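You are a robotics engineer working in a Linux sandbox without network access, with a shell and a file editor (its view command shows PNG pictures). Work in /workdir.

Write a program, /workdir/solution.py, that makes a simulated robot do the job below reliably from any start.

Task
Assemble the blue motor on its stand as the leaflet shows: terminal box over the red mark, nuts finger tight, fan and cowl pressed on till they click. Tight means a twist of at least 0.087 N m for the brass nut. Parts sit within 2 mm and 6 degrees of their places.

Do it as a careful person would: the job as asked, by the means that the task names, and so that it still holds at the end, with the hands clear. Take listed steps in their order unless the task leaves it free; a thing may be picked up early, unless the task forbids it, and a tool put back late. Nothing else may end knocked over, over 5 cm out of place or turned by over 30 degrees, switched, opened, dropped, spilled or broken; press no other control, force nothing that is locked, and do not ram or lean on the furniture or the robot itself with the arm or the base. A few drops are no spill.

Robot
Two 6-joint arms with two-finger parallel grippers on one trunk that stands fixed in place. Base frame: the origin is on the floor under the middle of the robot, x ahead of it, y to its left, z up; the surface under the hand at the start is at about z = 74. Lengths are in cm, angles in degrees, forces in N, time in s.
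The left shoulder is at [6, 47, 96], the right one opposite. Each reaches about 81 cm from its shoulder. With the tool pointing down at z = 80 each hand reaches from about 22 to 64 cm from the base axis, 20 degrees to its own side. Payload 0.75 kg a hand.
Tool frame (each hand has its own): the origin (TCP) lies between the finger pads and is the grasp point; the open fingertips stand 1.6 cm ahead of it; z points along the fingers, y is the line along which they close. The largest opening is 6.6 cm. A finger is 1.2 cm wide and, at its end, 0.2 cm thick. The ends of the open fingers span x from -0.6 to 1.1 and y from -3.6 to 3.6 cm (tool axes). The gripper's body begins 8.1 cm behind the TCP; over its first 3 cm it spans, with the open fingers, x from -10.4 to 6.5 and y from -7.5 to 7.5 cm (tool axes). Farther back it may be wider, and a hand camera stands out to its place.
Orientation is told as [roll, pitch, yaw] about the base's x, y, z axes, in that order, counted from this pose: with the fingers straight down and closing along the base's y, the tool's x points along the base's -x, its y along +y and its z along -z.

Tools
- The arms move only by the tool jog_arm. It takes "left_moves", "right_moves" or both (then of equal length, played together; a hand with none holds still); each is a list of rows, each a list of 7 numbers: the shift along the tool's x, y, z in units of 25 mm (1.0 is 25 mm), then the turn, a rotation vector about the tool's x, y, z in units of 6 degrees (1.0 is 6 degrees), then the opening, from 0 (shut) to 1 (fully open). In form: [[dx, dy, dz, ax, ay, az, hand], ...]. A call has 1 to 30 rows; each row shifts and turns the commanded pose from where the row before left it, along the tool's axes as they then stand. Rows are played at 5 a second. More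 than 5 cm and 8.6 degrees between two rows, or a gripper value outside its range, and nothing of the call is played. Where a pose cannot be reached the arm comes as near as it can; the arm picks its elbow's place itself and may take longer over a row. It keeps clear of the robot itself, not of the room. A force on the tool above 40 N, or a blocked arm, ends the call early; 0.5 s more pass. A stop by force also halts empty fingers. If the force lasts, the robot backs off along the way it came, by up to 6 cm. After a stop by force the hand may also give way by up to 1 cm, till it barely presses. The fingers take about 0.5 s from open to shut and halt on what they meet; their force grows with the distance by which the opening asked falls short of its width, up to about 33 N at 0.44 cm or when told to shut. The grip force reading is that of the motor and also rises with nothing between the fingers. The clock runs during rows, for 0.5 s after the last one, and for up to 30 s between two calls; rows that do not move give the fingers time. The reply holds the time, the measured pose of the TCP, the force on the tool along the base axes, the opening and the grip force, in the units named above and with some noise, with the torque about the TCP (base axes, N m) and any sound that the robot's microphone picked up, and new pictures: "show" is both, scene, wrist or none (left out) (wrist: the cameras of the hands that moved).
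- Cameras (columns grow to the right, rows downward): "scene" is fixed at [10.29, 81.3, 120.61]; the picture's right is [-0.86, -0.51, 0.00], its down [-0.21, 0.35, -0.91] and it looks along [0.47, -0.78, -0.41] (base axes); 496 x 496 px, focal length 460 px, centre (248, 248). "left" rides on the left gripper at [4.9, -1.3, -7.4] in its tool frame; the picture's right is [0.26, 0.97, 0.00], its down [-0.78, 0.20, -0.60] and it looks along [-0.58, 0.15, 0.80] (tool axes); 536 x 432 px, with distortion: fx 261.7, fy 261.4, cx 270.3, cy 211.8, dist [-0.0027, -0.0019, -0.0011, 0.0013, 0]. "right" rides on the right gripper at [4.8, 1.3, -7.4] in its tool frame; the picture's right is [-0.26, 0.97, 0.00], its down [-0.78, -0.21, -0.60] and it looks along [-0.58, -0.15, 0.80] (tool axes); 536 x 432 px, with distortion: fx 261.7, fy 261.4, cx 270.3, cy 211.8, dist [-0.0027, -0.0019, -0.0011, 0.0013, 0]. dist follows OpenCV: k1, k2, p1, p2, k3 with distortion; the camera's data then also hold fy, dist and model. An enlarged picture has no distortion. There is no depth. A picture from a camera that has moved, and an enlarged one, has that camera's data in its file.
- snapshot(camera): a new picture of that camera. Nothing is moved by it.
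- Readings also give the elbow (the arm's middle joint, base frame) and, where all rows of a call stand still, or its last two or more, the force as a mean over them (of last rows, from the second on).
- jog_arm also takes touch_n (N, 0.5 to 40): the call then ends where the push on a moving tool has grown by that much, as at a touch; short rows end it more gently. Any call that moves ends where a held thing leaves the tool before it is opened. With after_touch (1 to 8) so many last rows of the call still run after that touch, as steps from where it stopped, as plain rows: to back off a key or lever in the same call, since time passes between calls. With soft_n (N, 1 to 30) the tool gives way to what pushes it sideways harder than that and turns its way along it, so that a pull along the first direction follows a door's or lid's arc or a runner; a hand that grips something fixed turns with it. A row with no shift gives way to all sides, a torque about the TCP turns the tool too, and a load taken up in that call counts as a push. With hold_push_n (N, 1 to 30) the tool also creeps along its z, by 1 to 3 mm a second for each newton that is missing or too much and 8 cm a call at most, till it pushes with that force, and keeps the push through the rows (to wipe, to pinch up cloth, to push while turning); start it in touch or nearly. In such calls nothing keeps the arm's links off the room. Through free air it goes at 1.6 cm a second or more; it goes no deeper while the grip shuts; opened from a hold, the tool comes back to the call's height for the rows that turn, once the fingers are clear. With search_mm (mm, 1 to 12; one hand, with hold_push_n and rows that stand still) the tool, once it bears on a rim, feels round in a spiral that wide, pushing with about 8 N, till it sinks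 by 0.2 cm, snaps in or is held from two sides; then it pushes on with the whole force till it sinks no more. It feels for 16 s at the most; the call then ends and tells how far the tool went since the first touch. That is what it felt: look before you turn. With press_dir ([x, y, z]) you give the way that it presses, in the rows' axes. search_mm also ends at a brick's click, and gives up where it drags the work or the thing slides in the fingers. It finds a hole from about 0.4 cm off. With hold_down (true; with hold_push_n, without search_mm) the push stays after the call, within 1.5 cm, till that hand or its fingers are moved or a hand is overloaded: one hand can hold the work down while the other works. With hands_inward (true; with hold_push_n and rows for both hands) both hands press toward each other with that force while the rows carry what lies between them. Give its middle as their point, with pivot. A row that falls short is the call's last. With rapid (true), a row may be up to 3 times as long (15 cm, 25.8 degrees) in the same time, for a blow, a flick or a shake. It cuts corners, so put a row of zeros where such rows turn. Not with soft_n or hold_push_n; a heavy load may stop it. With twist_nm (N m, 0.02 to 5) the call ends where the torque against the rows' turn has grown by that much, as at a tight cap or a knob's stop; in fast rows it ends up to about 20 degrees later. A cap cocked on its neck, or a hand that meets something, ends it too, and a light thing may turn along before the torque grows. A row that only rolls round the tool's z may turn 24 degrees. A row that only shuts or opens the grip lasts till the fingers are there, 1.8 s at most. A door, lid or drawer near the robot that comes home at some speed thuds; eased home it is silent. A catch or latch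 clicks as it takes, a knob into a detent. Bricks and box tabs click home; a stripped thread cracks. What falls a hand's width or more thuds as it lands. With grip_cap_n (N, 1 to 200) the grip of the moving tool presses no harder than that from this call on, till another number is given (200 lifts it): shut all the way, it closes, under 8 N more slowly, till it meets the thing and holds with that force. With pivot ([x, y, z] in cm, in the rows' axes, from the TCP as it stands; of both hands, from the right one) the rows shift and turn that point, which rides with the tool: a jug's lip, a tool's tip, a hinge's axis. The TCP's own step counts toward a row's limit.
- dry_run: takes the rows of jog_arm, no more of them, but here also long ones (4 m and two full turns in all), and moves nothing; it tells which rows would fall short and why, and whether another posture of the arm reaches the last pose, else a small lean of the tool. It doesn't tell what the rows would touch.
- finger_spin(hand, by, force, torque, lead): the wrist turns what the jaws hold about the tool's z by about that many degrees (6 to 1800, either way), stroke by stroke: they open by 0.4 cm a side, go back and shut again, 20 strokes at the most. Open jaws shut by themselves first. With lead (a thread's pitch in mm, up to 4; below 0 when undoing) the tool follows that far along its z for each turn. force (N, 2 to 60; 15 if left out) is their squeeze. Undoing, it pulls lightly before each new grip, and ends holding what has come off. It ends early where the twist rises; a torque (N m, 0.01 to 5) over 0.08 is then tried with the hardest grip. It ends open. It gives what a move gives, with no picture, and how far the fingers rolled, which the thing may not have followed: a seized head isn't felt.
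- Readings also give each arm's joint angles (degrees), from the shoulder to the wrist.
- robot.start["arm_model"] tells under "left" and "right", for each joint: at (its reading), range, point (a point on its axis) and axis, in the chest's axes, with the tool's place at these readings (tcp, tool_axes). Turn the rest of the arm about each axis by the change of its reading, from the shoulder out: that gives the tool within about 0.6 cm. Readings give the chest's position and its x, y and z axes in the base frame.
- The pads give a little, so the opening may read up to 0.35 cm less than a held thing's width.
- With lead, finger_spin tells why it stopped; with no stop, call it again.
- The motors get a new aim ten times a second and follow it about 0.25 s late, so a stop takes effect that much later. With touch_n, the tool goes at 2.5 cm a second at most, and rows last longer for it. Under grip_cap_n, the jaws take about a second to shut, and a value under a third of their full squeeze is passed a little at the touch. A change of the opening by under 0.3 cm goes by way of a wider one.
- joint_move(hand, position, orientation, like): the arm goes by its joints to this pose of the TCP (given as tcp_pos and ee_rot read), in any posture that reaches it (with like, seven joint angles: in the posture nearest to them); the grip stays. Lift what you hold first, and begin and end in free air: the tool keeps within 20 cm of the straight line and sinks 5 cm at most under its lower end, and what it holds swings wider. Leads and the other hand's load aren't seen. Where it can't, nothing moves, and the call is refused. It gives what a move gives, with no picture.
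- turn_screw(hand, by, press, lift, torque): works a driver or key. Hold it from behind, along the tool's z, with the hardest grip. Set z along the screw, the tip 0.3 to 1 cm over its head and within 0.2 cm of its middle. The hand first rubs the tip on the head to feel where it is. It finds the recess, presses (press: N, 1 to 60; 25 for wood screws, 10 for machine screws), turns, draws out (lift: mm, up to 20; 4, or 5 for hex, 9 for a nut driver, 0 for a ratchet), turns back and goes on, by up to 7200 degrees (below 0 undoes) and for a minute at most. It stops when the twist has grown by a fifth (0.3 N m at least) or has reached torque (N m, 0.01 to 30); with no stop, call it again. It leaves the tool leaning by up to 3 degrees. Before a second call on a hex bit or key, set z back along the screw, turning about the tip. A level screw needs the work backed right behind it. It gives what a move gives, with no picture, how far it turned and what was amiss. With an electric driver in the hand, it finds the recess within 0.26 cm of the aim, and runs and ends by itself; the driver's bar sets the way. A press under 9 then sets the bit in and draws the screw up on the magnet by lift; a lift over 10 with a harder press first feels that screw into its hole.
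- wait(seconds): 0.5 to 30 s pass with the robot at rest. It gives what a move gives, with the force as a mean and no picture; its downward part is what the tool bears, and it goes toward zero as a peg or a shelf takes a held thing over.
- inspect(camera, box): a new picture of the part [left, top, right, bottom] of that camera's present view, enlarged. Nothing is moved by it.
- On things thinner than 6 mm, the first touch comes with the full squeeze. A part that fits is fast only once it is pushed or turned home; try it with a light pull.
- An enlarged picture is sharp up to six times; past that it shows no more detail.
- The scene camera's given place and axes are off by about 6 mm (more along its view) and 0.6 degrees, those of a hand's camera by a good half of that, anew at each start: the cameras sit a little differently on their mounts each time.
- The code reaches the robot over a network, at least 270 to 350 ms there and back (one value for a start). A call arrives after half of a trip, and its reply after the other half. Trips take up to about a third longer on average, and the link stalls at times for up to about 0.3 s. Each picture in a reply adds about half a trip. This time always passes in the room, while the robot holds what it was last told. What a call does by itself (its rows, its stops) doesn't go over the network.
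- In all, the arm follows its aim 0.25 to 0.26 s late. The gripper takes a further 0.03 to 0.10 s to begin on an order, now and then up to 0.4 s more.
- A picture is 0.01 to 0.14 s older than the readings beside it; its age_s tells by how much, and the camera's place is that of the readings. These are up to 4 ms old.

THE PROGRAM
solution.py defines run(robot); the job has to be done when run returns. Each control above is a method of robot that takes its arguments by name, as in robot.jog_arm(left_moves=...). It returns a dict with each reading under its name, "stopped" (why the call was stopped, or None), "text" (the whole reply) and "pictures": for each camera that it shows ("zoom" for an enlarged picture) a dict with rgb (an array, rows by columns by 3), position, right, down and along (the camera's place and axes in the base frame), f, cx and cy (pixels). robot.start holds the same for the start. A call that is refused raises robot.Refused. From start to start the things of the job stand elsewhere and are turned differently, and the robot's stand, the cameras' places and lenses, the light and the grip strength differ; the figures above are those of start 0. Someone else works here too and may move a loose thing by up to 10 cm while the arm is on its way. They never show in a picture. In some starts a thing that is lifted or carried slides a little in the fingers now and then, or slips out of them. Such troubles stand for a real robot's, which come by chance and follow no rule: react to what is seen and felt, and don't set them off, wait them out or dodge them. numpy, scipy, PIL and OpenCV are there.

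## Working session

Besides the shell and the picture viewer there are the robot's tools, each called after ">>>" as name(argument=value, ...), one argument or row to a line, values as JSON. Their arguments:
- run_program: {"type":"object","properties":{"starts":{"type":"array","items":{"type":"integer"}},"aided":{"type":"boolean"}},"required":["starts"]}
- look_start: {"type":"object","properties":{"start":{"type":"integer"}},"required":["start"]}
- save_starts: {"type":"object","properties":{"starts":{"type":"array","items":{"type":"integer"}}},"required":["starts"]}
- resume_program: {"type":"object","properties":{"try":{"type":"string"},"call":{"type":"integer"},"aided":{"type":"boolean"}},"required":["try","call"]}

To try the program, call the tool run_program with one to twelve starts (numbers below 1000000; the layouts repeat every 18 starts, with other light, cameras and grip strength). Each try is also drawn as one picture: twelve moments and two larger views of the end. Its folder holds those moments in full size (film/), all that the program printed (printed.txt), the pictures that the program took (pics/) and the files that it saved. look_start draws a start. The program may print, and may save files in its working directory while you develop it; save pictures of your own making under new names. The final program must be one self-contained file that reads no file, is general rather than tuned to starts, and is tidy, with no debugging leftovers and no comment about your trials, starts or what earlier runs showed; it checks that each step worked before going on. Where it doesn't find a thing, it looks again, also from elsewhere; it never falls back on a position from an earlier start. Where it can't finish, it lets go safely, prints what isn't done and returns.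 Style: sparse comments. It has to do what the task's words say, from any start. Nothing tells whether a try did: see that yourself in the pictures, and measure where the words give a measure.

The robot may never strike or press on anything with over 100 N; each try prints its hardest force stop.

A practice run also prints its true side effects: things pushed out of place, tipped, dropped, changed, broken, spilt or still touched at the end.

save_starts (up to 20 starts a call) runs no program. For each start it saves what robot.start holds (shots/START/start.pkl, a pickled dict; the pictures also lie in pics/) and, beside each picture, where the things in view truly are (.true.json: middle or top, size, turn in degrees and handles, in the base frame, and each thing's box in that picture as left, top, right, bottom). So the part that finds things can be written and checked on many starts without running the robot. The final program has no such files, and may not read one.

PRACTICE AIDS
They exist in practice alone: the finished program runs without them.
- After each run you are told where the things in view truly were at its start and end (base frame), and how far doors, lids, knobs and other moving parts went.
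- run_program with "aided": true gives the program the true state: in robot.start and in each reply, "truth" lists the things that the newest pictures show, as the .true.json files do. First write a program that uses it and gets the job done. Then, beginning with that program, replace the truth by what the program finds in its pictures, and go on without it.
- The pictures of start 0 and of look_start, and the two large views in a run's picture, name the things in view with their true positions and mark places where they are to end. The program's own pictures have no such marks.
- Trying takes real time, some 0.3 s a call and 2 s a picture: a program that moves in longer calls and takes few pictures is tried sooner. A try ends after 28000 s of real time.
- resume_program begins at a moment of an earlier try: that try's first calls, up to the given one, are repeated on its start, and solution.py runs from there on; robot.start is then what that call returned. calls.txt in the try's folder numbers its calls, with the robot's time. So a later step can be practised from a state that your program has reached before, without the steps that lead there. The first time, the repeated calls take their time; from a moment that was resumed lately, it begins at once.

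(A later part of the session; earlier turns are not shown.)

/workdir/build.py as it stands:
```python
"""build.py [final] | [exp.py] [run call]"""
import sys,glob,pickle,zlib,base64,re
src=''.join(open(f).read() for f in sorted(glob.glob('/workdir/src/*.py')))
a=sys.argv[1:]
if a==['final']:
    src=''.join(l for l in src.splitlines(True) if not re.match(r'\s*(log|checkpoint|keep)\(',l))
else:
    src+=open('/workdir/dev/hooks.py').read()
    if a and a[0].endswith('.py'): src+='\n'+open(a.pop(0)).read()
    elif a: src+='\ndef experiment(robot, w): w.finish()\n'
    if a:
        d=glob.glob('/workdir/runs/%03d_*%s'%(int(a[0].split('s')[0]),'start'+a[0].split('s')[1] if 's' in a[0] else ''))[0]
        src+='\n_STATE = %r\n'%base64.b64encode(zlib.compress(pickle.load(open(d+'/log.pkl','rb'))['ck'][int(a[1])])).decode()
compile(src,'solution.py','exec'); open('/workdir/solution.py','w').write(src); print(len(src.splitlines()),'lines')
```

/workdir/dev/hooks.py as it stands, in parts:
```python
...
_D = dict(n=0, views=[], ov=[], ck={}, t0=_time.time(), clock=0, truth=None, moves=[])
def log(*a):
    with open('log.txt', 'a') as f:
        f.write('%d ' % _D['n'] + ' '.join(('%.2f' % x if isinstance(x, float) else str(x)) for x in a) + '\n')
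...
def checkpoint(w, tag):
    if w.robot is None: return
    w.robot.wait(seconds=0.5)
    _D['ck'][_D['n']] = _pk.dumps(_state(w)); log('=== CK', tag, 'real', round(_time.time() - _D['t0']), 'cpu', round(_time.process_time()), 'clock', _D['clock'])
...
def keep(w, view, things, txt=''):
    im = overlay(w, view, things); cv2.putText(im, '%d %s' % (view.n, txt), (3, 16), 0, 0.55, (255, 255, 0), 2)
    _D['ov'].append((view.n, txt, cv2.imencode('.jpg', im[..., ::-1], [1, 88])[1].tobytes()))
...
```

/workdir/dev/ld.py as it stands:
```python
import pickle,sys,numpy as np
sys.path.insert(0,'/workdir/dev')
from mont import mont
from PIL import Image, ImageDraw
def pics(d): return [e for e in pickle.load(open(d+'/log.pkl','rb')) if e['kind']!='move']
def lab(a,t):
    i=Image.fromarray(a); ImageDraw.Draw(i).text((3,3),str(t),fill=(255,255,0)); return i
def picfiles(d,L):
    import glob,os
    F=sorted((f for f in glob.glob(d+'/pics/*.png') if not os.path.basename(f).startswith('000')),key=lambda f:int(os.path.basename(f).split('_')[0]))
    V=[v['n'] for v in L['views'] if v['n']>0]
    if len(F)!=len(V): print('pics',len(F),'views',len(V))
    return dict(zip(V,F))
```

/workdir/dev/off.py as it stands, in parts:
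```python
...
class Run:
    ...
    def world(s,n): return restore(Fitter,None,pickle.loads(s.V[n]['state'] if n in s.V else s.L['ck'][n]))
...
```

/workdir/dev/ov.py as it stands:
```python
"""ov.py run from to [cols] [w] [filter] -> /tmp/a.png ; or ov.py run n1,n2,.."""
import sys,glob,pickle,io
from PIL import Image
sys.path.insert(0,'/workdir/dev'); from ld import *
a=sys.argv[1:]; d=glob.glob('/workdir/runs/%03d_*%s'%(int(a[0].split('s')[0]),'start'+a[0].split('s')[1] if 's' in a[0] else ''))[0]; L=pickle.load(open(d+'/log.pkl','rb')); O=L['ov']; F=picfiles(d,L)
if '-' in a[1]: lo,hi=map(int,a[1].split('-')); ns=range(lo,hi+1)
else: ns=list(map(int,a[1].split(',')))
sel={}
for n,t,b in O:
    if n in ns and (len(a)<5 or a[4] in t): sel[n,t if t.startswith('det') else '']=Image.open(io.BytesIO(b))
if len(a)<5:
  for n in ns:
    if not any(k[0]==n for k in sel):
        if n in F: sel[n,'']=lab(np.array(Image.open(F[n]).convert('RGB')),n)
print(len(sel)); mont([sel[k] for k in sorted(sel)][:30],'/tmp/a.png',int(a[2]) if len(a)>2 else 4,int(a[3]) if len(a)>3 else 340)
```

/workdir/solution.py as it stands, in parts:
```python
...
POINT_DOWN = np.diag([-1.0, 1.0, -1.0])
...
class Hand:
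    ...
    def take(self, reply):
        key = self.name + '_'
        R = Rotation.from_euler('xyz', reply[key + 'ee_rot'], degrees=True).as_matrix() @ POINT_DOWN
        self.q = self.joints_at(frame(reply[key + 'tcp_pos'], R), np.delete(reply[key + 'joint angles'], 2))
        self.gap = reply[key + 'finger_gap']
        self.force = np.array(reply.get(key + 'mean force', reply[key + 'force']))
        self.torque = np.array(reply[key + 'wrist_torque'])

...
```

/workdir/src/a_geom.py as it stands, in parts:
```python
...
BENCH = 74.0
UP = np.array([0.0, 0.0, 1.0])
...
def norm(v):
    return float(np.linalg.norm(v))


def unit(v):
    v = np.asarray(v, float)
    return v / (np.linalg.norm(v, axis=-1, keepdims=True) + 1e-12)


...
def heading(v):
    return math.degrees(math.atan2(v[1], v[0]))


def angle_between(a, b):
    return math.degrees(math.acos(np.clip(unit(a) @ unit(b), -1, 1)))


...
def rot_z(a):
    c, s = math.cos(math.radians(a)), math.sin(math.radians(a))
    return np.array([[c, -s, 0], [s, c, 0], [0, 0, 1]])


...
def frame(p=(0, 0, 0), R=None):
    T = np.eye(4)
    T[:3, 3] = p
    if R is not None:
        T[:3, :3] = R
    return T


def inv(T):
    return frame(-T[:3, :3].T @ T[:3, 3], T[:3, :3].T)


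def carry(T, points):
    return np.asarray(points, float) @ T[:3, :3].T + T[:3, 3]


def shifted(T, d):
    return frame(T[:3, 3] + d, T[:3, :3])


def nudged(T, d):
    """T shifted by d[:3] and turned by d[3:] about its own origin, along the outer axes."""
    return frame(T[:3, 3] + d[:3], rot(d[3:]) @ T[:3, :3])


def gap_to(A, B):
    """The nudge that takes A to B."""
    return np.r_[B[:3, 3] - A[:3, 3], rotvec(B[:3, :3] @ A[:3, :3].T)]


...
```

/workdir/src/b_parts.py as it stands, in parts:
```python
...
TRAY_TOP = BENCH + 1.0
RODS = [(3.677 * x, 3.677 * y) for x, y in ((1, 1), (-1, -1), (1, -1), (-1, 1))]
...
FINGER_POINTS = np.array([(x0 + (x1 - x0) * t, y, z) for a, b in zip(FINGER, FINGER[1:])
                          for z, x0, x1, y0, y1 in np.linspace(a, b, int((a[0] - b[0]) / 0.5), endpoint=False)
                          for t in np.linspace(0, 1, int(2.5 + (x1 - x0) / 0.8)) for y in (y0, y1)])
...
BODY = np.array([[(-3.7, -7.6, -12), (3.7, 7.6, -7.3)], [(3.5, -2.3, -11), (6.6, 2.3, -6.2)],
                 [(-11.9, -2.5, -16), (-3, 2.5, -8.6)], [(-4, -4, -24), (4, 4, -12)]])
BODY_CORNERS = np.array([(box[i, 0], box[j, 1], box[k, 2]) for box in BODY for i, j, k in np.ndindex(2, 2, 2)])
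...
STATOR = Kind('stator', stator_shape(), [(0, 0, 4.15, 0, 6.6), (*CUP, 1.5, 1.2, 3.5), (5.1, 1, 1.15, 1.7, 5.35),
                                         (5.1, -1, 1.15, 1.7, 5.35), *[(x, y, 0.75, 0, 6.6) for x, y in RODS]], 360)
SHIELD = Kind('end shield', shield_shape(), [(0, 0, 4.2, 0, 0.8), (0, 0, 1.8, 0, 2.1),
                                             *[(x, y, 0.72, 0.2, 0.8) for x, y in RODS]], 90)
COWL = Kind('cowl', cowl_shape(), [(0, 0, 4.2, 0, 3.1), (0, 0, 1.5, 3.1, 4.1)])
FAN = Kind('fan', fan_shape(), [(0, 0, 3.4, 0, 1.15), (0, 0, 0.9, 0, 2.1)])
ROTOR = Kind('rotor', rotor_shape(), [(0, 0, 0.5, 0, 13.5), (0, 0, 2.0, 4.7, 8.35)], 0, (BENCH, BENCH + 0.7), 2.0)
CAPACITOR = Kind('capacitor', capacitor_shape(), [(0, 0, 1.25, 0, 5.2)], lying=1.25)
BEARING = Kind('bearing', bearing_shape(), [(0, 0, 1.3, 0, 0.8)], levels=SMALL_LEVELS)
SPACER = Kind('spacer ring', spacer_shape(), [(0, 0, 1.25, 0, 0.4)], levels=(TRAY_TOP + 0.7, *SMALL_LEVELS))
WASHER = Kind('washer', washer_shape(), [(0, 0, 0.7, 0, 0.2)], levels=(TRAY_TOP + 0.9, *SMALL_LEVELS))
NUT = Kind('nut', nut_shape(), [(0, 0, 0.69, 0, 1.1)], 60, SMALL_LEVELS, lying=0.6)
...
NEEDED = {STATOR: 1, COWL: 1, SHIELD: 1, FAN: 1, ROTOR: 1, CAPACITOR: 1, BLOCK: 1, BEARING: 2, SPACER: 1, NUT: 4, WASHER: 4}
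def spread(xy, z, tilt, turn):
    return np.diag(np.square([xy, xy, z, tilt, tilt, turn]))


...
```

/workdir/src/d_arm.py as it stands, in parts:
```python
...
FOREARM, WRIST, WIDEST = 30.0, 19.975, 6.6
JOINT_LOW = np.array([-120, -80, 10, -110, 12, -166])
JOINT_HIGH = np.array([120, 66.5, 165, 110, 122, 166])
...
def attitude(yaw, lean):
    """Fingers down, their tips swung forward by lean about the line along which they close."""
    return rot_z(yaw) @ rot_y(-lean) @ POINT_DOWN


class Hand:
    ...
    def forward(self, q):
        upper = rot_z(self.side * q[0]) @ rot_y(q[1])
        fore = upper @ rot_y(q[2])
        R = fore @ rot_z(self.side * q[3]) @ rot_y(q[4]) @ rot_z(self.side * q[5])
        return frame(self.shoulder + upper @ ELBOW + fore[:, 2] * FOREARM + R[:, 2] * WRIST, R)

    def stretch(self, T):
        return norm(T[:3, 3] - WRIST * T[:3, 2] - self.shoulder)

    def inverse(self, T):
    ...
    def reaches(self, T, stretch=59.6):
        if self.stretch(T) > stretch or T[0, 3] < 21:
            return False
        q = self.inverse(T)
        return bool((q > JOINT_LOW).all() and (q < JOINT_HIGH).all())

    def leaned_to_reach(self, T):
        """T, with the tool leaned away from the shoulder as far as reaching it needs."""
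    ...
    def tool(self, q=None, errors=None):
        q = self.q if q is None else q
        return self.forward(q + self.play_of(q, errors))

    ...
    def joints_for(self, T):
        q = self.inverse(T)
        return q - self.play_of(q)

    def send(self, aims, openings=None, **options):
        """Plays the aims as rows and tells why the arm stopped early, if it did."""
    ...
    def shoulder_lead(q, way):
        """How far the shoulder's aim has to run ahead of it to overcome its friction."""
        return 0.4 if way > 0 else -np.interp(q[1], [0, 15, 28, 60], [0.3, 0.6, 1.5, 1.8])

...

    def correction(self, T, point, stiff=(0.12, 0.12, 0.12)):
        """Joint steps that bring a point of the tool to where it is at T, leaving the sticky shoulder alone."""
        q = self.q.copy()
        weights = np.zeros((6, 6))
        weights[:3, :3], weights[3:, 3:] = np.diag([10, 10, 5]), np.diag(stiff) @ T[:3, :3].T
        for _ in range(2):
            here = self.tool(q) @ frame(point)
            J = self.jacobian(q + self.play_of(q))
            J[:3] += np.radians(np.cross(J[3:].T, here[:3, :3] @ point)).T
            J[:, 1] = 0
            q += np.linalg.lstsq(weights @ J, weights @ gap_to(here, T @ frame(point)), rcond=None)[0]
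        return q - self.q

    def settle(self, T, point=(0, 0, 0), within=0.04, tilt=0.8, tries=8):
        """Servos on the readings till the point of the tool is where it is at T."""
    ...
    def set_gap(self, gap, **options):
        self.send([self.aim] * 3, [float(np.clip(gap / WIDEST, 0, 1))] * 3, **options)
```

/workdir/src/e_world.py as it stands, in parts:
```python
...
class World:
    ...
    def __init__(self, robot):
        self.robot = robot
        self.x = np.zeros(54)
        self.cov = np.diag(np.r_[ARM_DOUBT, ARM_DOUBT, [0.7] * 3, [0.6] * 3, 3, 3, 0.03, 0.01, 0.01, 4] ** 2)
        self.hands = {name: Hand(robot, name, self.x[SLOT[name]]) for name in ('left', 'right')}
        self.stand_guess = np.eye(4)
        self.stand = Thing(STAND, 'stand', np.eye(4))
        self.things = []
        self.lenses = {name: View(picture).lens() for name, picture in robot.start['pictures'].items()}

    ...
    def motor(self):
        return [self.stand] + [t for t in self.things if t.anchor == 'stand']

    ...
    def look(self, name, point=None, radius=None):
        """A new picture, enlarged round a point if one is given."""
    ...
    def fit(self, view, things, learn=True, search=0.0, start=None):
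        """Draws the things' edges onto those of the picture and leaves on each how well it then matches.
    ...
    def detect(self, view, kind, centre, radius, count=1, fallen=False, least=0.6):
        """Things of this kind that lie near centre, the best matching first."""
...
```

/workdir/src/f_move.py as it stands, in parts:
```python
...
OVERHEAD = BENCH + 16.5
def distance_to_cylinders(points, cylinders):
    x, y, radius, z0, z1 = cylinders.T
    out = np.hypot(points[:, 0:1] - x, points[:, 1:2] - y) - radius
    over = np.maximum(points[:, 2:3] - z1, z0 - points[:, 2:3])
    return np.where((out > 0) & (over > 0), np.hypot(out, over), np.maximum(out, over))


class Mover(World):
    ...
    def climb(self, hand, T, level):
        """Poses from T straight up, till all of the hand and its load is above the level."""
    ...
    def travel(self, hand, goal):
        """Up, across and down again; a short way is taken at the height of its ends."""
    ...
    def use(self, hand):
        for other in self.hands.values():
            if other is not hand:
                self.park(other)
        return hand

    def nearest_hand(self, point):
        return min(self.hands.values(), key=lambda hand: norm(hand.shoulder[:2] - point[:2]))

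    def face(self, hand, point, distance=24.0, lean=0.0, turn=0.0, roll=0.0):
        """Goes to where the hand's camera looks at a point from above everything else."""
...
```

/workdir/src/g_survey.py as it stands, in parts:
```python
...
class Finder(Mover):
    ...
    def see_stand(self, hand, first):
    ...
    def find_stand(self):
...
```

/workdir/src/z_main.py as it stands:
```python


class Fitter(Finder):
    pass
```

```bash
cd /workdir && cat >> src/g_survey.py <<'E'

    def lacking(self, kind):
        return NEEDED[kind] - sum(thing.kind is kind for thing in self.things)

    def is_new(self, view, thing):
        """Whether what was seen is something else than a piece of a known thing."""
        middle, eye = self.middle(thing), view.pose[:3, 3]
        ray = middle + np.outer(np.arange(-3, 15, 0.3), unit(eye - middle))
        for other in [self.stand] + self.things:
            depth = distance_to_cylinders(carry(inv(self.pose(other)), ray), other.kind.bulk).min(1)
            if depth[10] < -0.3 or (thing.kind.span < 1 and other is not self.stand and depth.min() < 0.2):
                return False
            if other.kind is thing.kind and norm(self.middle(other) - middle) < 1.3 * thing.kind.radius:
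                return False
        return True

    def gather(self, view, kinds, centre, radius, fallen=False):
        for kind in kinds:
            if self.lacking(kind):
                least = 0.6 if kind.span > 3 else 0.82 if kind is WASHER else 0.7
                for thing in self.detect(view, kind, centre, radius, NEEDED[kind] + 2 * (kind.span < 1), fallen, least):
                    if self.lacking(kind) and self.is_new(view, thing):
                        self.things.append(thing)

    def survey(self):
        stand = self.pose(self.stand)[:3, 3] - 3 * UP
        large = [kind for kind in NEEDED if kind.span > 1]
        for x, y in ((-10, -20), (6, -20), (-3, -36), (8, 0), (-14, 0), (8, 18), (-10, 24), (9, 32)):
            if any(map(self.lacking, large)):
                spot = stand + [x, y, 0]
                hand = self.hands['right' if y < 0 else 'left']
                self.face(hand, spot, 28)
                self.gather(self.look(hand.name), large, spot, 20)
        rings = [self.middle(thing) for thing in self.things if thing.kind in (BEARING, SPACER)]
        for turn in (0, 30, -30):
            if rings and (self.lacking(NUT) or self.lacking(WASHER)):
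                hand = self.nearest_hand(rings[0])
                self.face(hand, np.mean(rings, 0), 24, 5, turn)
                for spot in rings:
                    self.gather(self.look(hand.name, spot, 8), (BEARING, SPACER, NUT, WASHER), spot, 8)
        self.trays = [(*self.middle(t)[:2], 3.2, BENCH, TRAY_TOP) for t in self.things
                      if t.kind.span < 2 and t.local[2, 3] > BENCH + 0.5]
        self.bench = np.concatenate([carry(self.pose(t), t.kind.cloud)[:, :2] for t in self.things + [self.stand]])
        log('lacking', [(k.name, self.lacking(k)) for k in NEEDED if self.lacking(k)])

    def sees(self, hand, thing, search):
        """Looks whether a thing still lies where it did, and sharpens its pose."""
        view = self.look(hand.name, self.middle(thing), 1.15 * thing.kind.span + search + 0.6)
        thing.doubt = spread(search / 2, 0.08, 0.3, 6)
        accept = self.fit(view, [thing], learn=False, search=search)
        log('sees', thing.kind.name, thing.match, thing.tint, thing.seen)
        if thing.match < 0.55 or thing.tint < 0.4:
            keep(self, view, [thing], 'NOT SEEN')
            return False
        accept()
        return True
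E
sed -i 's/^        self.things = \[\]$/        self.things, self.trays, self.bench = [], [], None/' src/e_world.py
cat > src/h_plan.py <<'E'


# ---------------------------------------------------------------- choosing a grasp

ALL_ROUND = range(0, 360, 15)
LEANS = (0, 4, 8, 12, 16, 20, 25, 30, 35, 40, 45)


class Grip:
    """A place to pinch a part: its middle, its width, and how low the fingertips may go."""

    def __init__(self, point, width, floor, depth=0.25, yaws=ALL_ROUND, leans=LEANS, slack=0.9, cost=0):
        self.point, self.width, self.floor, self.depth = np.array(point, float), width, floor, depth
        self.yaws, self.leans, self.gap, self.cost = yaws, leans, width + slack, cost

    def pose(self, yaw, lean):
        """The tool in the part's frame."""
        R = attitude(yaw, lean)
        pad = np.array([0.3 + 0.3 * math.sin(math.radians(lean)) * (self.depth < 0.5), 0, 1.58 - self.depth])
        T = frame(self.point - R @ pad, R)
        return shifted(T, UP * max(0, self.floor - carry(T, FINGER_POINTS[:6])[:, 2].min()))


GRIPS = {SPACER: [Grip((0, 0, 0.25), 2.5, 0.05, 0.15)],
         BEARING: [Grip((0, 0, 0.55), 2.6, 0.3)],
         ROTOR: [Grip((0, 0, 10.9), 1.0, 9.8, 1.0, slack=1.6)],
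         STATOR: [Grip((5.1, 0, 3.9), 3.9, 2.2, 1.2, (0, 180), slack=1.2)],
         SHIELD: [Grip((0, 0, 1.5), 3.6, 1.0, 0.45)],
         WASHER: [Grip((0, 0, 0.1), 1.4, -0.45)],
         NUT: [Grip((0, 0, 0.65), 1.2, 0.2, 0.4, range(0, 360, 60))],
         FAN: [Grip((0, 0, 1.7), 1.8, 1.3, 0.35)],
         COWL: [Grip((0, 0, 3.65), 3.0, 3.25, 0.35)],
         CAPACITOR: [Grip((0, 0, 4.7), 2.5, 4.1, 0.5)]}


def upright_cylinders(kind, T):
    """Cylinders that cover a part at T."""
    rows = []
    for x, y, radius, z0, z1 in kind.bulk:
        if abs(T[2, 2]) > 0.95:
            a, b = carry(T, [(x, y, z0), (x, y, z1)])
            rows.append((*(a + b)[:2] / 2, radius, min(a[2], b[2]), max(a[2], b[2])))
        else:
            for c in carry(T, [(x, y, z) for z in np.linspace(z0, z1, int((z1 - z0) / radius) + 3)[1:-1]]):
                rows.append((*c[:2], radius, c[2] - radius, c[2] + radius))
    return np.array(rows)


def finger_points(gap):
    one = FINGER_POINTS + [0, gap / 2, 0]
    return np.r_[one, one * [1, -1, 1]]


def distance_to_body(points):
    out = np.maximum(BODY[:, 0] - points[:, None], points[:, None] - BODY[:, 1])
    return np.linalg.norm(np.maximum(out, 0), axis=2).min(initial=9)


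class Room:
    """What stands near a spot."""

    def __init__(self, world, spot, without):
        things = [t for t in [world.stand] + world.things if t is not without and t.anchor not in world.hands]
        solids = np.concatenate([upright_cylinders(t.kind, world.pose(t)) for t in things] +
                                [world.trays + [(0, 0, 500, 0, BENCH)]])
        cloud = np.concatenate([carry(world.pose(t), t.kind.cloud) for t in things])
        self.solids = solids[np.hypot(*(solids[:, :2] - spot[:2]).T) - solids[:, 2] < 15]
        self.cloud = cloud[(np.hypot(*(cloud[:, :2] - spot[:2]).T) < 22) & (cloud[:, 2] > BENCH + 2)]

    def round(self, points):
        return distance_to_cylinders(points, self.solids).min()

    def cost(self, hand, T, gap, rise):
        """How awkward it is for the hand to come straight down to T; infinite if it cannot."""
        if not (hand.reaches(T, 59.3) and hand.reaches(shifted(T, UP * rise), 59.3)):
            return math.inf
        body = min(distance_to_body(carry(inv(T), self.cloud)), carry(T, BODY_CORNERS)[:, 2].min() - TRAY_TOP)
        fingers = self.round(carry(T, finger_points(gap))) if body > 0.4 else 0
        if fingers < 0.1:
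            return math.inf
        q = hand.inverse(T)
        return (angle_between(T[:3, 2], -UP) / 12 + abs(q[5]) / 70 + abs(q[3]) / 70 + max(0, 30 - q[4]) / 10 +
                max(0, hand.stretch(shifted(T, UP * rise)) - 57.5) / 4 + 5 * max(0, 0.6 - fingers) + max(0, 1.5 - body))


class Seat:
    """Where a part belongs, in the stand's frame. It first meets its guides `entry` higher and is let go `drop` higher."""

    def __init__(self, kind, z, entry, drop=0.0, at=(0, 0)):
        self.kind, self.point, self.entry, self.drop = kind, np.array([*at, z], float), entry, drop
        self.turns = range(0, 360, kind.period if kind in (STATOR, SHIELD) else 15)


class Planner(Finder):
    def seat_pose(self, seat, turn, height=0.0):
        return self.pose(self.stand) @ frame(seat.point + UP * height, rot_z(turn))

    def best_turn(self, hand, seat, grasp, gap, room):
        """The cost of setting a part into its seat when it is held like this, and its turn there."""
        return min((room.cost(hand, self.seat_pose(seat, turn, seat.drop + 0.3) @ grasp, gap,
                              seat.entry - seat.drop + 0.5), turn) for turn in seat.turns)

    def grasps(self, thing, pose, room):
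        """All ways to take up a thing that lies at pose: cost, hand, grip and the tool in the thing's frame."""
        found = []
        for hand in self.hands.values():
            if norm(hand.shoulder[:2] - pose[:2, 3]) < 82:
                for grip in GRIPS[thing.kind]:
                    for lean in grip.leans:
                        for yaw in grip.yaws:
                            grasp = grip.pose(yaw, lean)
                            cost = grip.cost + room.cost(hand, pose @ grasp, grip.gap, 2.5)
                            if cost < math.inf:
                                found.append((cost, hand, grip, grasp))
        return sorted(found, key=lambda f: f[0])

    def direct_grasp(self, thing, pose, seat):
        best, there, known = (math.inf,), Room(self, self.seat_pose(seat, 0)[:3, 3], thing), {}
        for cost, hand, grip, grasp in self.grasps(thing, pose, Room(self, pose[:3, 3], thing)):
            if cost < best[0]:
                key = (hand, grip, *grasp[2].round(2), round(heading(grasp[:, 1])) % seat.turns.step)
                if key not in known:
                    known[key] = self.best_turn(hand, seat, grasp, grip.width + 0.5, there)[0]
                if cost + known[key] < best[0]:
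                    best = (cost + known[key], hand, grip, grasp)
        return best
E
cat > src/i_pick.py <<'E'


# ---------------------------------------------------------------- taking and setting down

class Handler(Planner):
    def approach(self, hand, thing, grip, grasp):
        """Brings the open fingers round a thing, looking at it on the way. False if it is no longer there."""
        def target(rise):
            return shifted(self.pose(thing) @ grasp, UP * rise)

        before = self.middle(thing)
        top = carry(self.pose(thing), thing.kind.cloud)[:, 2].max()
        hover = top + 1.0 - carry(target(0), finger_points(grip.gap))[:, 2].min()
        hand.opening = 1.0
        self.travel(self.use(hand), self.climb(hand, target(0), max(OVERHEAD, top + 4))[-1])
        if not self.sees(hand, thing, 1.2) or norm(self.middle(thing) - before) > 1.2:
            return False
        hand.opening = min(1.0, (grip.gap + 0.6) / WIDEST)
        self.travel(hand, hand.leaned_to_reach(target(hover)))
        hand.settle(hand.leaned_to_reach(target(hover)), TIP, 0.15)
        if not self.sees(hand, thing, 0.5):
            return False
        hand.opening = grip.gap / WIDEST
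        hand.slide(target(0.3))
        hand.settle(target(0), TIP, 0.06)
        log('at grasp', gap_to(hand.tool() @ frame(TIP), target(0) @ frame(TIP)))
        return True

    def close_on(self, hand, thing, grip):
        pose = self.pose(thing)
        hand.set_gap(0)
        log('gap', hand.gap, 'for', grip.width)
        if not grip.width - 0.5 < hand.gap < grip.width + 0.2:
            hand.set_gap(grip.gap)
            return False
        local = inv(hand.tool()) @ pose
        thing.anchor, thing.local = hand.name, shifted(local, [0, -carry(local, grip.point)[1], 0])
        hand.load = thing
        return True

    def see_load(self, hand, point, radius, search=0.0):
        """Measures how the load sits in the fingers, and where the hand is over the motor."""
        thing = hand.load
        thing.doubt = np.diag(np.square([0.08, 0.08, 0.06, 1.5, 2, 1.5]))
        view = self.look(hand.name, point, radius)
        accept = self.fit(view, [thing] + self.motor(), search=search)
        if thing.match > 0.45:
            accept()
        else:
            keep(self, view, [thing] + self.motor(), 'LOAD %.2f' % thing.match)
        return thing.match > 0.45
E
sed -i 's/class Fitter(Finder)/class Fitter(Handler)/' src/z_main.py
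python - <<'E'
p='/workdir/src/d_arm.py'; s=open(p).read()
s=s.replace("JOINT_LOW =","TIP = np.array([0.3, 0, 1.4])\nJOINT_LOW =",1)
s=s.replace("""    def correction(self""",'''    def slide(self, T, step=0.5):
        """Moves straight to T, keeping the lead that each aim now has over its joint unless that joint turns back."""
        start, lead, last, aims = self.tool(), self.inverse(self.aim) - self.q, self.q, []
        way = gap_to(start, T)
        n = int(max(norm(way[:3]) / step, norm(way[3:]) / 3)) + 1
        for i in range(1, n + 1):
            q = self.joints_for(nudged(start, way * i / n))
            if abs(q[1] - last[1]) > 0.05:
                lead[1] = self.shoulder_lead(q, q[1] - last[1])
            aims.append(self.forward(q + lead))
            last = q
        return self.send(aims + aims[-1:])

    def correction(self''')
open(p,'w').write(s)
E
cat > dev/x2.py <<'E'
def experiment(robot, w):
    w = Fitter(robot); w.find_stand(); w.survey(); checkpoint(w, 'surveyed')
    h = w.use(w.hands['left']); S = w.pose(w.stand)
    rod = carry(S, [*RODS[2], 8.05]); yaw = heading(rod - h.shoulder); R = attitude(yaw, 0)
    def at(x, z): return frame(rod - R @ [x, 0, z], R)
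    h.opening = 1.6 / WIDEST; w.travel(h, at(0.3, 2.6)); log(h.settle(at(0.3, 2.2), TIP))
    w.fit(w.look('left', rod, 3), w.motor(), search=0.3)(); rod = carry(w.pose(w.stand), [*RODS[2], 8.05])
    for x, z in [(0.3, 1.8), (0.3, 1.6), (0.3, 1.45), (0.3, 1.3), (0.3, 1.0), (0.3, 0.2), (0.3, -1), (-0.25, 1.25), (-0.5, 1.25), (-0.75, 1.25), (-1.0, 1.25), (0.6, 1.25), (0.8, 1.25), (1.0, 1.25), (1.2, 1.25)]:
        n = _D['n']; ok = h.settle(at(x, z), TIP); n = _D['n'] - n
        h.set_gap(0); log('rod at', carry(inv(h.tool()), rod), 'gap', h.gap, 'settled', ok, n); h.set_gap(1.6)
    w.travel(h, at(0.3, 3)); h.set_gap(0)
    spot = carry(S, [6.2, 0, -0.7]); T = frame(spot - R @ [0.3, 0, 1.58], R)
    w.travel(h, shifted(T, UP * 1.0)); h.settle(shifted(T, UP * 0.3), TIP); w.see_stand(h, False)
    aim = h.inverse(h.aim); step = h.correction(shifted(h.tool(), -UP * 0.2), TIP)
    for i in list(range(1, 9)) + [6, 4, 2, 0]:
        why = h.send([h.forward(aim + step * i)] * 3); log('press', i * 0.2, gap_to(T, h.tool()), h.force, why)
        if why: break
    w.travel(h, shifted(T, UP * 12))
E
python build.py dev/x2.py
```

```text
1416 lines
```

>>> run_program(
  starts=[4],
  aided=true,
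)

```text
start 4: the program ran to its end; ended at 381 s after 240 calls; force stops 0; side effects: none; picture: runs/008_start4/film.png
truly, at the start (base frame, cm): rotor middle [45.7, 30.3, 80.7], turned -137.0 degrees; spacer ring middle [32.2, 43.7, 75.9], turned -78.0 degrees; ball bearing middle [33.0, 37.7, 75.4], turned -78.0 degrees; ball bearing middle [34.2, 31.8, 75.4], turned -78.0 degrees; stator middle [45.7, -6.6, 77.3], turned 56.0 degrees; end shield middle [28.5, 10.2, 75.1], turned -34.0 degrees; run capacitor middle [28.4, -4.9, 76.6], turned 180.0 degrees; tie rod washer middle [35.7, 45.6, 76.0], turned -78.0 degrees; tie rod washer middle [36.7, 40.9, 76.0], turned -78.0 degrees; tie rod washer middle [37.6, 36.2, 76.0], turned -78.0 degrees; tie rod washer middle [38.6, 31.5, 76.0], turned -78.0 degrees; cooling fan middle [51.1, 41.8, 75.0], turned -102.0 degrees; fan cowl middle [54.4, -25.3, 76.1], turned -66.0 degrees; brass nut middle [27.9, 44.0, 75.5], turned -78.0 degrees; brass nut middle [28.8, 39.3, 75.5], turned -61.0 degrees; brass nut middle [29.8, 34.6, 75.5], turned -44.0 degrees
truly, at the end (base frame, cm): rotor middle [45.7, 30.3, 80.7], turned -137.0 degrees; spacer ring middle [32.2, 43.7, 75.9], turned -78.0 degrees; ball bearing middle [33.0, 37.7, 75.4], turned -78.0 degrees; ball bearing middle [34.2, 31.8, 75.4], turned -78.0 degrees; stator middle [45.7, -6.6, 77.3], turned 56.0 degrees; end shield middle [28.5, 10.2, 75.1], turned -34.0 degrees; run capacitor middle [28.4, -4.9, 76.6], turned 180.0 degrees; tie rod washer middle [35.7, 45.6, 76.0], turned -78.0 degrees; tie rod washer middle [36.7, 40.9, 76.0], turned -78.0 degrees; tie rod washer middle [37.6, 36.2, 76.0], turned -78.0 degrees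; tie rod washer middle [38.6, 31.5, 76.0], turned -78.0 degrees; cooling fan middle [51.1, 41.8, 75.0], turned -102.0 degrees; fan cowl middle [54.4, -25.3, 76.1], turned -66.0 degrees; brass nut middle [27.9, 44.0, 75.5], turned -78.0 degrees; brass nut middle [28.8, 39.3, 75.5], turned -61.0 degrees; brass nut middle [29.8, 34.6, 75.5], turned -44.0 degrees
```

```bash
cd /workdir && d=$(ls -d runs/* | tail -1); grep -v "^[0-9]* stand \|fit .* stand" $d/log.txt | cut -c1-220; awk '$1>62 && $1<85' $d/moves.txt | cut -c1-150
```

```text
1   fit left f 0.79/1.00 f 0.73/1.00 d [-0.   -0.   -0.   -0.01  0.01  0.01]
3   detect stand [([45.2, 11.0, 78.6], 0.63)] 3.9s
20 errors left [ 0.67 -0.08  0.48 -1.97  0.77  2.81  0.2  -0.43  0.29 -0.24 -0.34 -0.14  0.01  0.01 -0.01] stand [44.07 13.21 78.  ] 179.85
33 errors right [ 1.42  0.5  -0.36 -3.3   0.21  3.23 -0.63  0.09  0.42 -0.15 -0.07  0.03 -0.07 -0.   -0.11] stand [44.1  13.17 78.  ] 179.94
35   detect stator [([43.9, -7.3, 73.9], 0.69)] 2.9s
35   detect cowl [([54.1, -25.3, 74.0], 0.87)] 0.1s
35   detect capacitor [([28.2, -4.7, 74.0], 0.82)] 0.1s
42   detect wooden block [([53.1, 28.1, 73.9], 0.8)] 0.7s
44   detect end shield [([28.1, 10.4, 74.1], 0.83)] 1.2s
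44   detect bearing [([33.8, 32.0, 74.9], 0.94)] 0.2s
46   detect fan [([50.7, 42.0, 73.9], 0.87)] 0.3s
48   detect rotor [([45.2, 30.5, 74.0], 0.77)] 0.3s
48   detect bearing [([32.5, 38.0, 74.9], 0.96), ([33.7, 32.2, 74.9], 0.95)] 0.1s
48   detect spacer ring [([31.8, 43.9, 75.6], 0.99)] 0.1s
50   detect nut [([30.3, 30.2, 75.0], 0.94), ([29.3, 34.9, 75.0], 0.93), ([28.4, 39.6, 75.0], 0.84)] 0.2s
50   detect washer [([37.2, 36.5, 75.8], 0.86)] 0.2s
51   detect nut [([30.3, 30.2, 75.0], 0.95), ([29.3, 34.9, 75.0], 0.92), ([27.4, 44.2, 75.0], 0.88), ([28.4, 39.6, 75.0], 0.84)] 0.2s
52   detect washer [([37.1, 36.5, 75.8], 0.85)] 0.1s
54   detect washer [([37.2, 36.4, 75.8], 0.86)] 0.2s
55   detect washer [([35.3, 45.8, 75.8], 0.84)] 0.2s
56   detect washer [([37.2, 36.4, 75.8], 0.85), ([35.3, 45.8, 75.8], 0.83)] 0.1s
59   detect washer [([35.3, 45.9, 75.7], 0.84), ([37.1, 36.5, 75.8], 0.83), ([36.2, 41.2, 75.7], 0.82)] 0.2s
60   detect washer [([36.2, 41.2, 75.8], 0.87), ([37.1, 36.5, 75.8], 0.86), ([35.3, 45.9, 75.7], 0.84)] 0.3s
60 lacking [('washer', 1)]
61 === CK surveyed real 129 cpu 22 clock 126.20
70 False
80 rod at [ 0.35 -0.02  1.89] gap 0.00 settled False 8
90 rod at [0.39 0.14 1.75] gap 0.00 settled False 8
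100 rod at [0.3  0.05 1.51] gap 0.49 settled False 8
110 rod at [-0.08  0.04  0.33] gap 0.49 settled False 8
120 rod at [0.25 0.07 1.09] gap 0.49 settled False 8
130 rod at [0.18 0.06 0.12] gap 0.49 settled False 8
140 rod at [ 0.36  0.08 -0.97] gap 0.49 settled False 8
150 rod at [-0.35  0.09  1.19] gap 0.49 settled False 8
160 rod at [-0.59  0.12  1.19] gap 0.00 settled False 8
170 rod at [-0.78  0.06  1.29] gap 0.00 settled False 8
180 rod at [-1.01  0.09  1.36] gap 0.00 settled False 8
190 rod at [0.29 0.07 1.21] gap 0.49 settled False 8
200 rod at [0.73 0.03 1.27] gap 0.49 settled False 8
210 rod at [ 1.3  -0.01  1.25] gap 0.00 settled False 8
214 rod at [ 1.23 -0.02  1.29] gap 0.00 settled True 2
228 press 0.20 [-0.01  0.12  0.09 -0.06 -0.15 -0.49] [ 1.92 -2.05  1.84] None
229 press 0.40 [ 0.01  0.12  0.09 -0.2  -0.14 -0.41] [ 0.65 -1.29  9.02] None
230 press 0.60 [ 0.01  0.13  0.09 -0.47 -0.45 -0.31] [-0.63  0.32 12.57] None
231 press 0.80 [ 0.    0.13  0.1  -0.75 -0.73 -0.33] [-2.    1.65 15.72] None
232 press 1.00 [-0.01  0.14  0.09 -1.11 -1.08 -0.35] [-4.54  4.47 20.06] None
233 press 1.20 [-0.02  0.15  0.1  -1.61 -1.46 -0.38] [-6.12  5.81 22.81] None
234 press 1.40 [-0.02  0.15  0.1  -1.9  -1.59 -0.4 ] [-7.26  7.02 24.19] None
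235 press 1.60 [-0.04  0.16  0.12 -2.4  -2.07 -0.34] [-9.07  8.82 27.87] None
236 press 1.20 [-0.04  0.16  0.13 -2.11 -1.93 -0.42] [-10.64  10.04  20.47] None
237 press 0.80 [-0.03  0.14  0.12 -1.32 -1.15 -0.37] [-7.66  7.11 12.49] None
238 press 0.40 [-0.03  0.13  0.13 -0.97 -0.8  -0.35] [-5.03  4.17  5.12] None
239 press 0.00 [-0.17  0.33  0.19  0.15  0.19 -0.48] [-4.85  4.7   1.1 ] None
240 END real 277 cpu 23 clock 380.30
63 l rows 2 tcp [40.59 16.68 88.13] lag [-0.11 -0.27 -0.06 -0.14 -0.42 -0.01] q [41. 27. 87.  2. 66. -3.] gap 1.61 F [-0. -1.  1.] M [ 0.02  0.16 -0.0
64 l rows 2 tcp [40.6  16.72 88.03] lag [-0.13 -0.38 -0.34 -0.06 -0.22 -0.27] q [41. 27. 87.  2. 66. -3.] gap 1.61 F [-5.  4. -0.] M [-0.14 -0.13  0. 
65 l rows 2 tcp [40.61 16.69 88.18] lag [-0.17 -0.39 -0.47  0.03 -0.22 -0.47] q [41. 27. 86.  2. 67. -3.] gap 1.61 F [-6.  4. -1.] M [-0.16 -0.11  0.0
66 l rows 2 tcp [40.65 16.7  88.19] lag [-0.09 -0.43 -0.54 -0.08 -0.26  0.03] q [40. 27. 86.  2. 67. -3.] gap 1.61 F [-7.  4. -0.] M [-0.01 -0.13  0. 
67 l rows 2 tcp [40.69 16.67 88.18] lag [ 0.   -0.47 -0.62 -0.2  -0.13  0.33] q [40. 27. 86.  2. 67. -3.] gap 1.61 F [-1.  1.  1.] M [ 0.11  0.2  -0.0
68 l rows 2 tcp [40.89 16.57 88.2 ] lag [ 0.13 -1.95  0.17 -0.24 -0.51  0.07] q [40. 27. 86.  2. 66. -3.] gap 1.61 F [ 7. -6. -2.] M [0.1  0.18 0.01] 
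69 l rows 2 tcp [40.77 16.66 88.24] lag [ 0.11 -1.89  0.05  0.05 -0.17 -0.08] q [41. 27. 86.  2. 66. -3.] gap 1.61 F [ 5. -5. -2.] M [-0.1  -0.17 -0.0
70 l rows 2 tcp [40.7  16.6  88.25] lag [-0.02 -1.87  0.01  0.33  0.03 -0.33] q [41. 27. 86.  2. 66. -3.] gap 1.61 F [ 6. -5. -2.] M [-0.1  -0.14 -0.0
72 l rows 2 tcp [40.47 16.63 87.93] lag [ 0.02 -1.83  0.12 -0.05 -0.58 -0.06] q [41. 27. 87.  2. 66. -3.] gap 1.61 F [ 7. -6. -0.] M [ 0.16  0.11 -0.0
73 l rows 2 tcp [40.59 16.51 87.84] lag [-0.08 -1.73 -0.07 -0.28 -0.16 -0.09] q [41. 27. 88.  2. 65. -3.] gap 1.61 F [ 7. -6. -1.] M [0.06 0.2  0.04] 
74 l rows 2 tcp [40.67 16.59 87.84] lag [-0.17 -1.74 -0.08 -0.16  0.06 -0.06] q [41. 27. 88.  2. 65. -3.] gap 1.61 F [ 5. -5. -2.] M [-0.14 -0.03  0.0
75 l rows 2 tcp [40.66 16.61 87.85] lag [-0.26 -1.7  -0.14 -0.04  0.27 -0.02] q [41. 26. 88.  2. 65. -3.] gap 1.61 F [ 5. -5. -2.] M [-0.13 -0.03  0.0
76 l rows 2 tcp [40.6  16.76 87.86] lag [-0.25 -1.63 -0.24  0.09  0.13 -0.1 ] q [41. 26. 88.  2. 65. -3.] gap 1.61 F [ 4. -4. -3.] M [-0.18 -0.11  0.0
77 l rows 2 tcp [40.59 16.81 87.88] lag [-0.16 -1.57 -0.3   0.1  -0.17 -0.05] q [40. 26. 88.  2. 65. -3.] gap 1.61 F [ 1. -1. -2.] M [-0.05 -0.21 -0.0
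78 l rows 2 tcp [40.68 16.69 87.91] lag [-0.1  -1.55 -0.2   0.08 -0.3   0.11] q [40. 26. 88.  2. 64. -3.] gap 1.61 F [ 5. -5. -1.] M [ 0.17  0.08 -0.0
79 l rows 2 tcp [40.7  16.68 87.92] lag [-0.03 -1.51 -0.13  0.06 -0.32  0.27] q [40. 26. 88.  2. 64. -3.] gap 1.61 F [ 5. -4. -0.] M [ 0.18  0.07 -0.0
80 l rows 3 tcp [40.69 16.66 87.94] lag [-0.02 -1.5  -0.11 -0.04 -0.35  0.22] q [40. 26. 88.  2. 64. -3.] gap 0.00 F [ 3. -3. -1.] M [ 0.02 -0.13 -0.0
81 l rows 3 tcp [40.73 16.64 87.97] lag [-0.   -1.44 -0.14 -0.05 -0.19  0.24] q [40. 26. 88.  2. 64. -3.] gap 1.60 F [ 5. -5. -1.] M [0.07 0.2  0.01] 
82 l rows 2 tcp [40.67 16.67 87.75] lag [ 0.08 -1.44  0.04 -0.2  -0.38  0.31] q [40. 26. 88.  2. 64. -3.] gap 1.60 F [ 6. -5.  0.] M [0.09 0.17 0.01] 
83 l rows 2 tcp [40.62 16.74 87.59] lag [ 0.2  -1.43 -0.12 -0.35 -0.27  0.4 ] q [40. 26. 89.  2. 63. -3.] gap 1.60 F [ 7. -5. -1.] M [0.07 0.2  0.02] 
84 l rows 2 tcp [40.66 16.83 87.6 ] lag [ 0.29 -1.36 -0.33 -0.16 -0.15  0.32] q [40. 26. 89.  2. 63. -3.] gap 1.60 F [ 3. -2. -2.] M [-0.08 -0.06  0.0
```

```bash
cd /workdir
cat > dev/x3.py <<'E'
def experiment(robot, w):
    h = w.use(w.hands['left']); T = frame([44, 14, 92], attitude(-41, 0)); w.travel(h, T); rec = []
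    def note(tag): rec.append((tag, h.inverse(h.aim), h.q.copy(), h.force.copy(), h.torque.copy(), _D['clock']))
    def jm(A):
        ang = Rotation.from_matrix(A[:3, :3] @ POINT_DOWN).as_euler('xyz', degrees=True)
        h.take(robot.joint_move(hand='left', position=A[:3, 3].tolist(), orientation=ang.tolist(), like=np.insert(h.q, 2, 0).tolist())); h.aim = A
    A = h.aim; side = rot_z(-41)[:, 1]
    for i in range(10): h.send([A]); note('zero1')
    for i in range(8): h.send([A] * 6); note('zero6')
    for i in range(5): h.take(robot.wait(seconds=1)); note('wait')
    for i in range(6): jm(A); note('jm')
    ramp = list(range(1, 13)) + list(range(11, -1, -1))
    for i in ramp: h.send([shifted(A, side * 0.04 * i)]); note('ramp')
    for i in ramp: jm(shifted(A, side * 0.04 * i)); note('jramp')
    _pk.dump(rec, open('rec.pkl', 'wb'))
E
python build.py dev/x3.py 8 61
```

```text
1415 lines
```

>>> resume_program(
  try="008_start4",
  call=61,
)

```text
start 4: the program ran to its end; ended at 227 s after 78 calls; force stops 0; side effects: none; picture: runs/009_start4/film.png
truly, at the start (base frame, cm): rotor middle [45.7, 30.3, 80.7], turned -137.0 degrees; spacer ring middle [32.2, 43.7, 75.9], turned -78.0 degrees; ball bearing middle [33.0, 37.7, 75.4], turned -78.0 degrees; ball bearing middle [34.2, 31.8, 75.4], turned -78.0 degrees; stator middle [45.7, -6.6, 77.3], turned 56.0 degrees; end shield middle [28.5, 10.2, 75.1], turned -34.0 degrees; run capacitor middle [28.4, -4.9, 76.6], turned 180.0 degrees; tie rod washer middle [35.7, 45.6, 76.0], turned -78.0 degrees; tie rod washer middle [36.7, 40.9, 76.0], turned -78.0 degrees; tie rod washer middle [37.6, 36.2, 76.0], turned -78.0 degrees; tie rod washer middle [38.6, 31.5, 76.0],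 turned -78.0 degrees; cooling fan middle [51.1, 41.8, 75.0], turned -102.0 degrees; fan cowl middle [54.4, -25.3, 76.1], turned -66.0 degrees; brass nut middle [27.9, 44.0, 75.5], turned -78.0 degrees; brass nut middle [28.8, 39.3, 75.5], turned -61.0 degrees; brass nut middle [29.8, 34.6, 75.5], turned -44.0 degrees
truly, at the end (base frame, cm): rotor middle [45.7, 30.3, 80.7], turned -137.0 degrees; spacer ring middle [32.2, 43.7, 75.9], turned -78.0 degrees; ball bearing middle [33.0, 37.7, 75.4], turned -78.0 degrees; ball bearing middle [34.2, 31.8, 75.4], turned -78.0 degrees; stator middle [45.7, -6.6, 77.3], turned 56.0 degrees; end shield middle [28.5, 10.2, 75.1], turned -34.0 degrees; run capacitor middle [28.4, -4.9, 76.6], turned 180.0 degrees; tie rod washer middle [35.7, 45.6, 76.0], turned -78.0 degrees; tie rod washer middle [36.7, 40.9, 76.0], turned -78.0 degrees; tie rod washer middle [37.6, 36.2, 76.0], turned -78.0 degrees; tie rod washer middle [38.6, 31.5, 76.0], turned -78.0 degrees; cooling fan middle [51.1, 41.8, 75.0], turned -102.0 degrees; fan cowl middle [54.4, -25.3, 76.1], turned -66.0 degrees; brass nut middle [27.9, 44.0, 75.5], turned -78.0 degrees; brass nut middle [28.8, 39.3, 75.5], turned -61.0 degrees; brass nut middle [29.8, 34.6, 75.5], turned -44.0 degrees
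```

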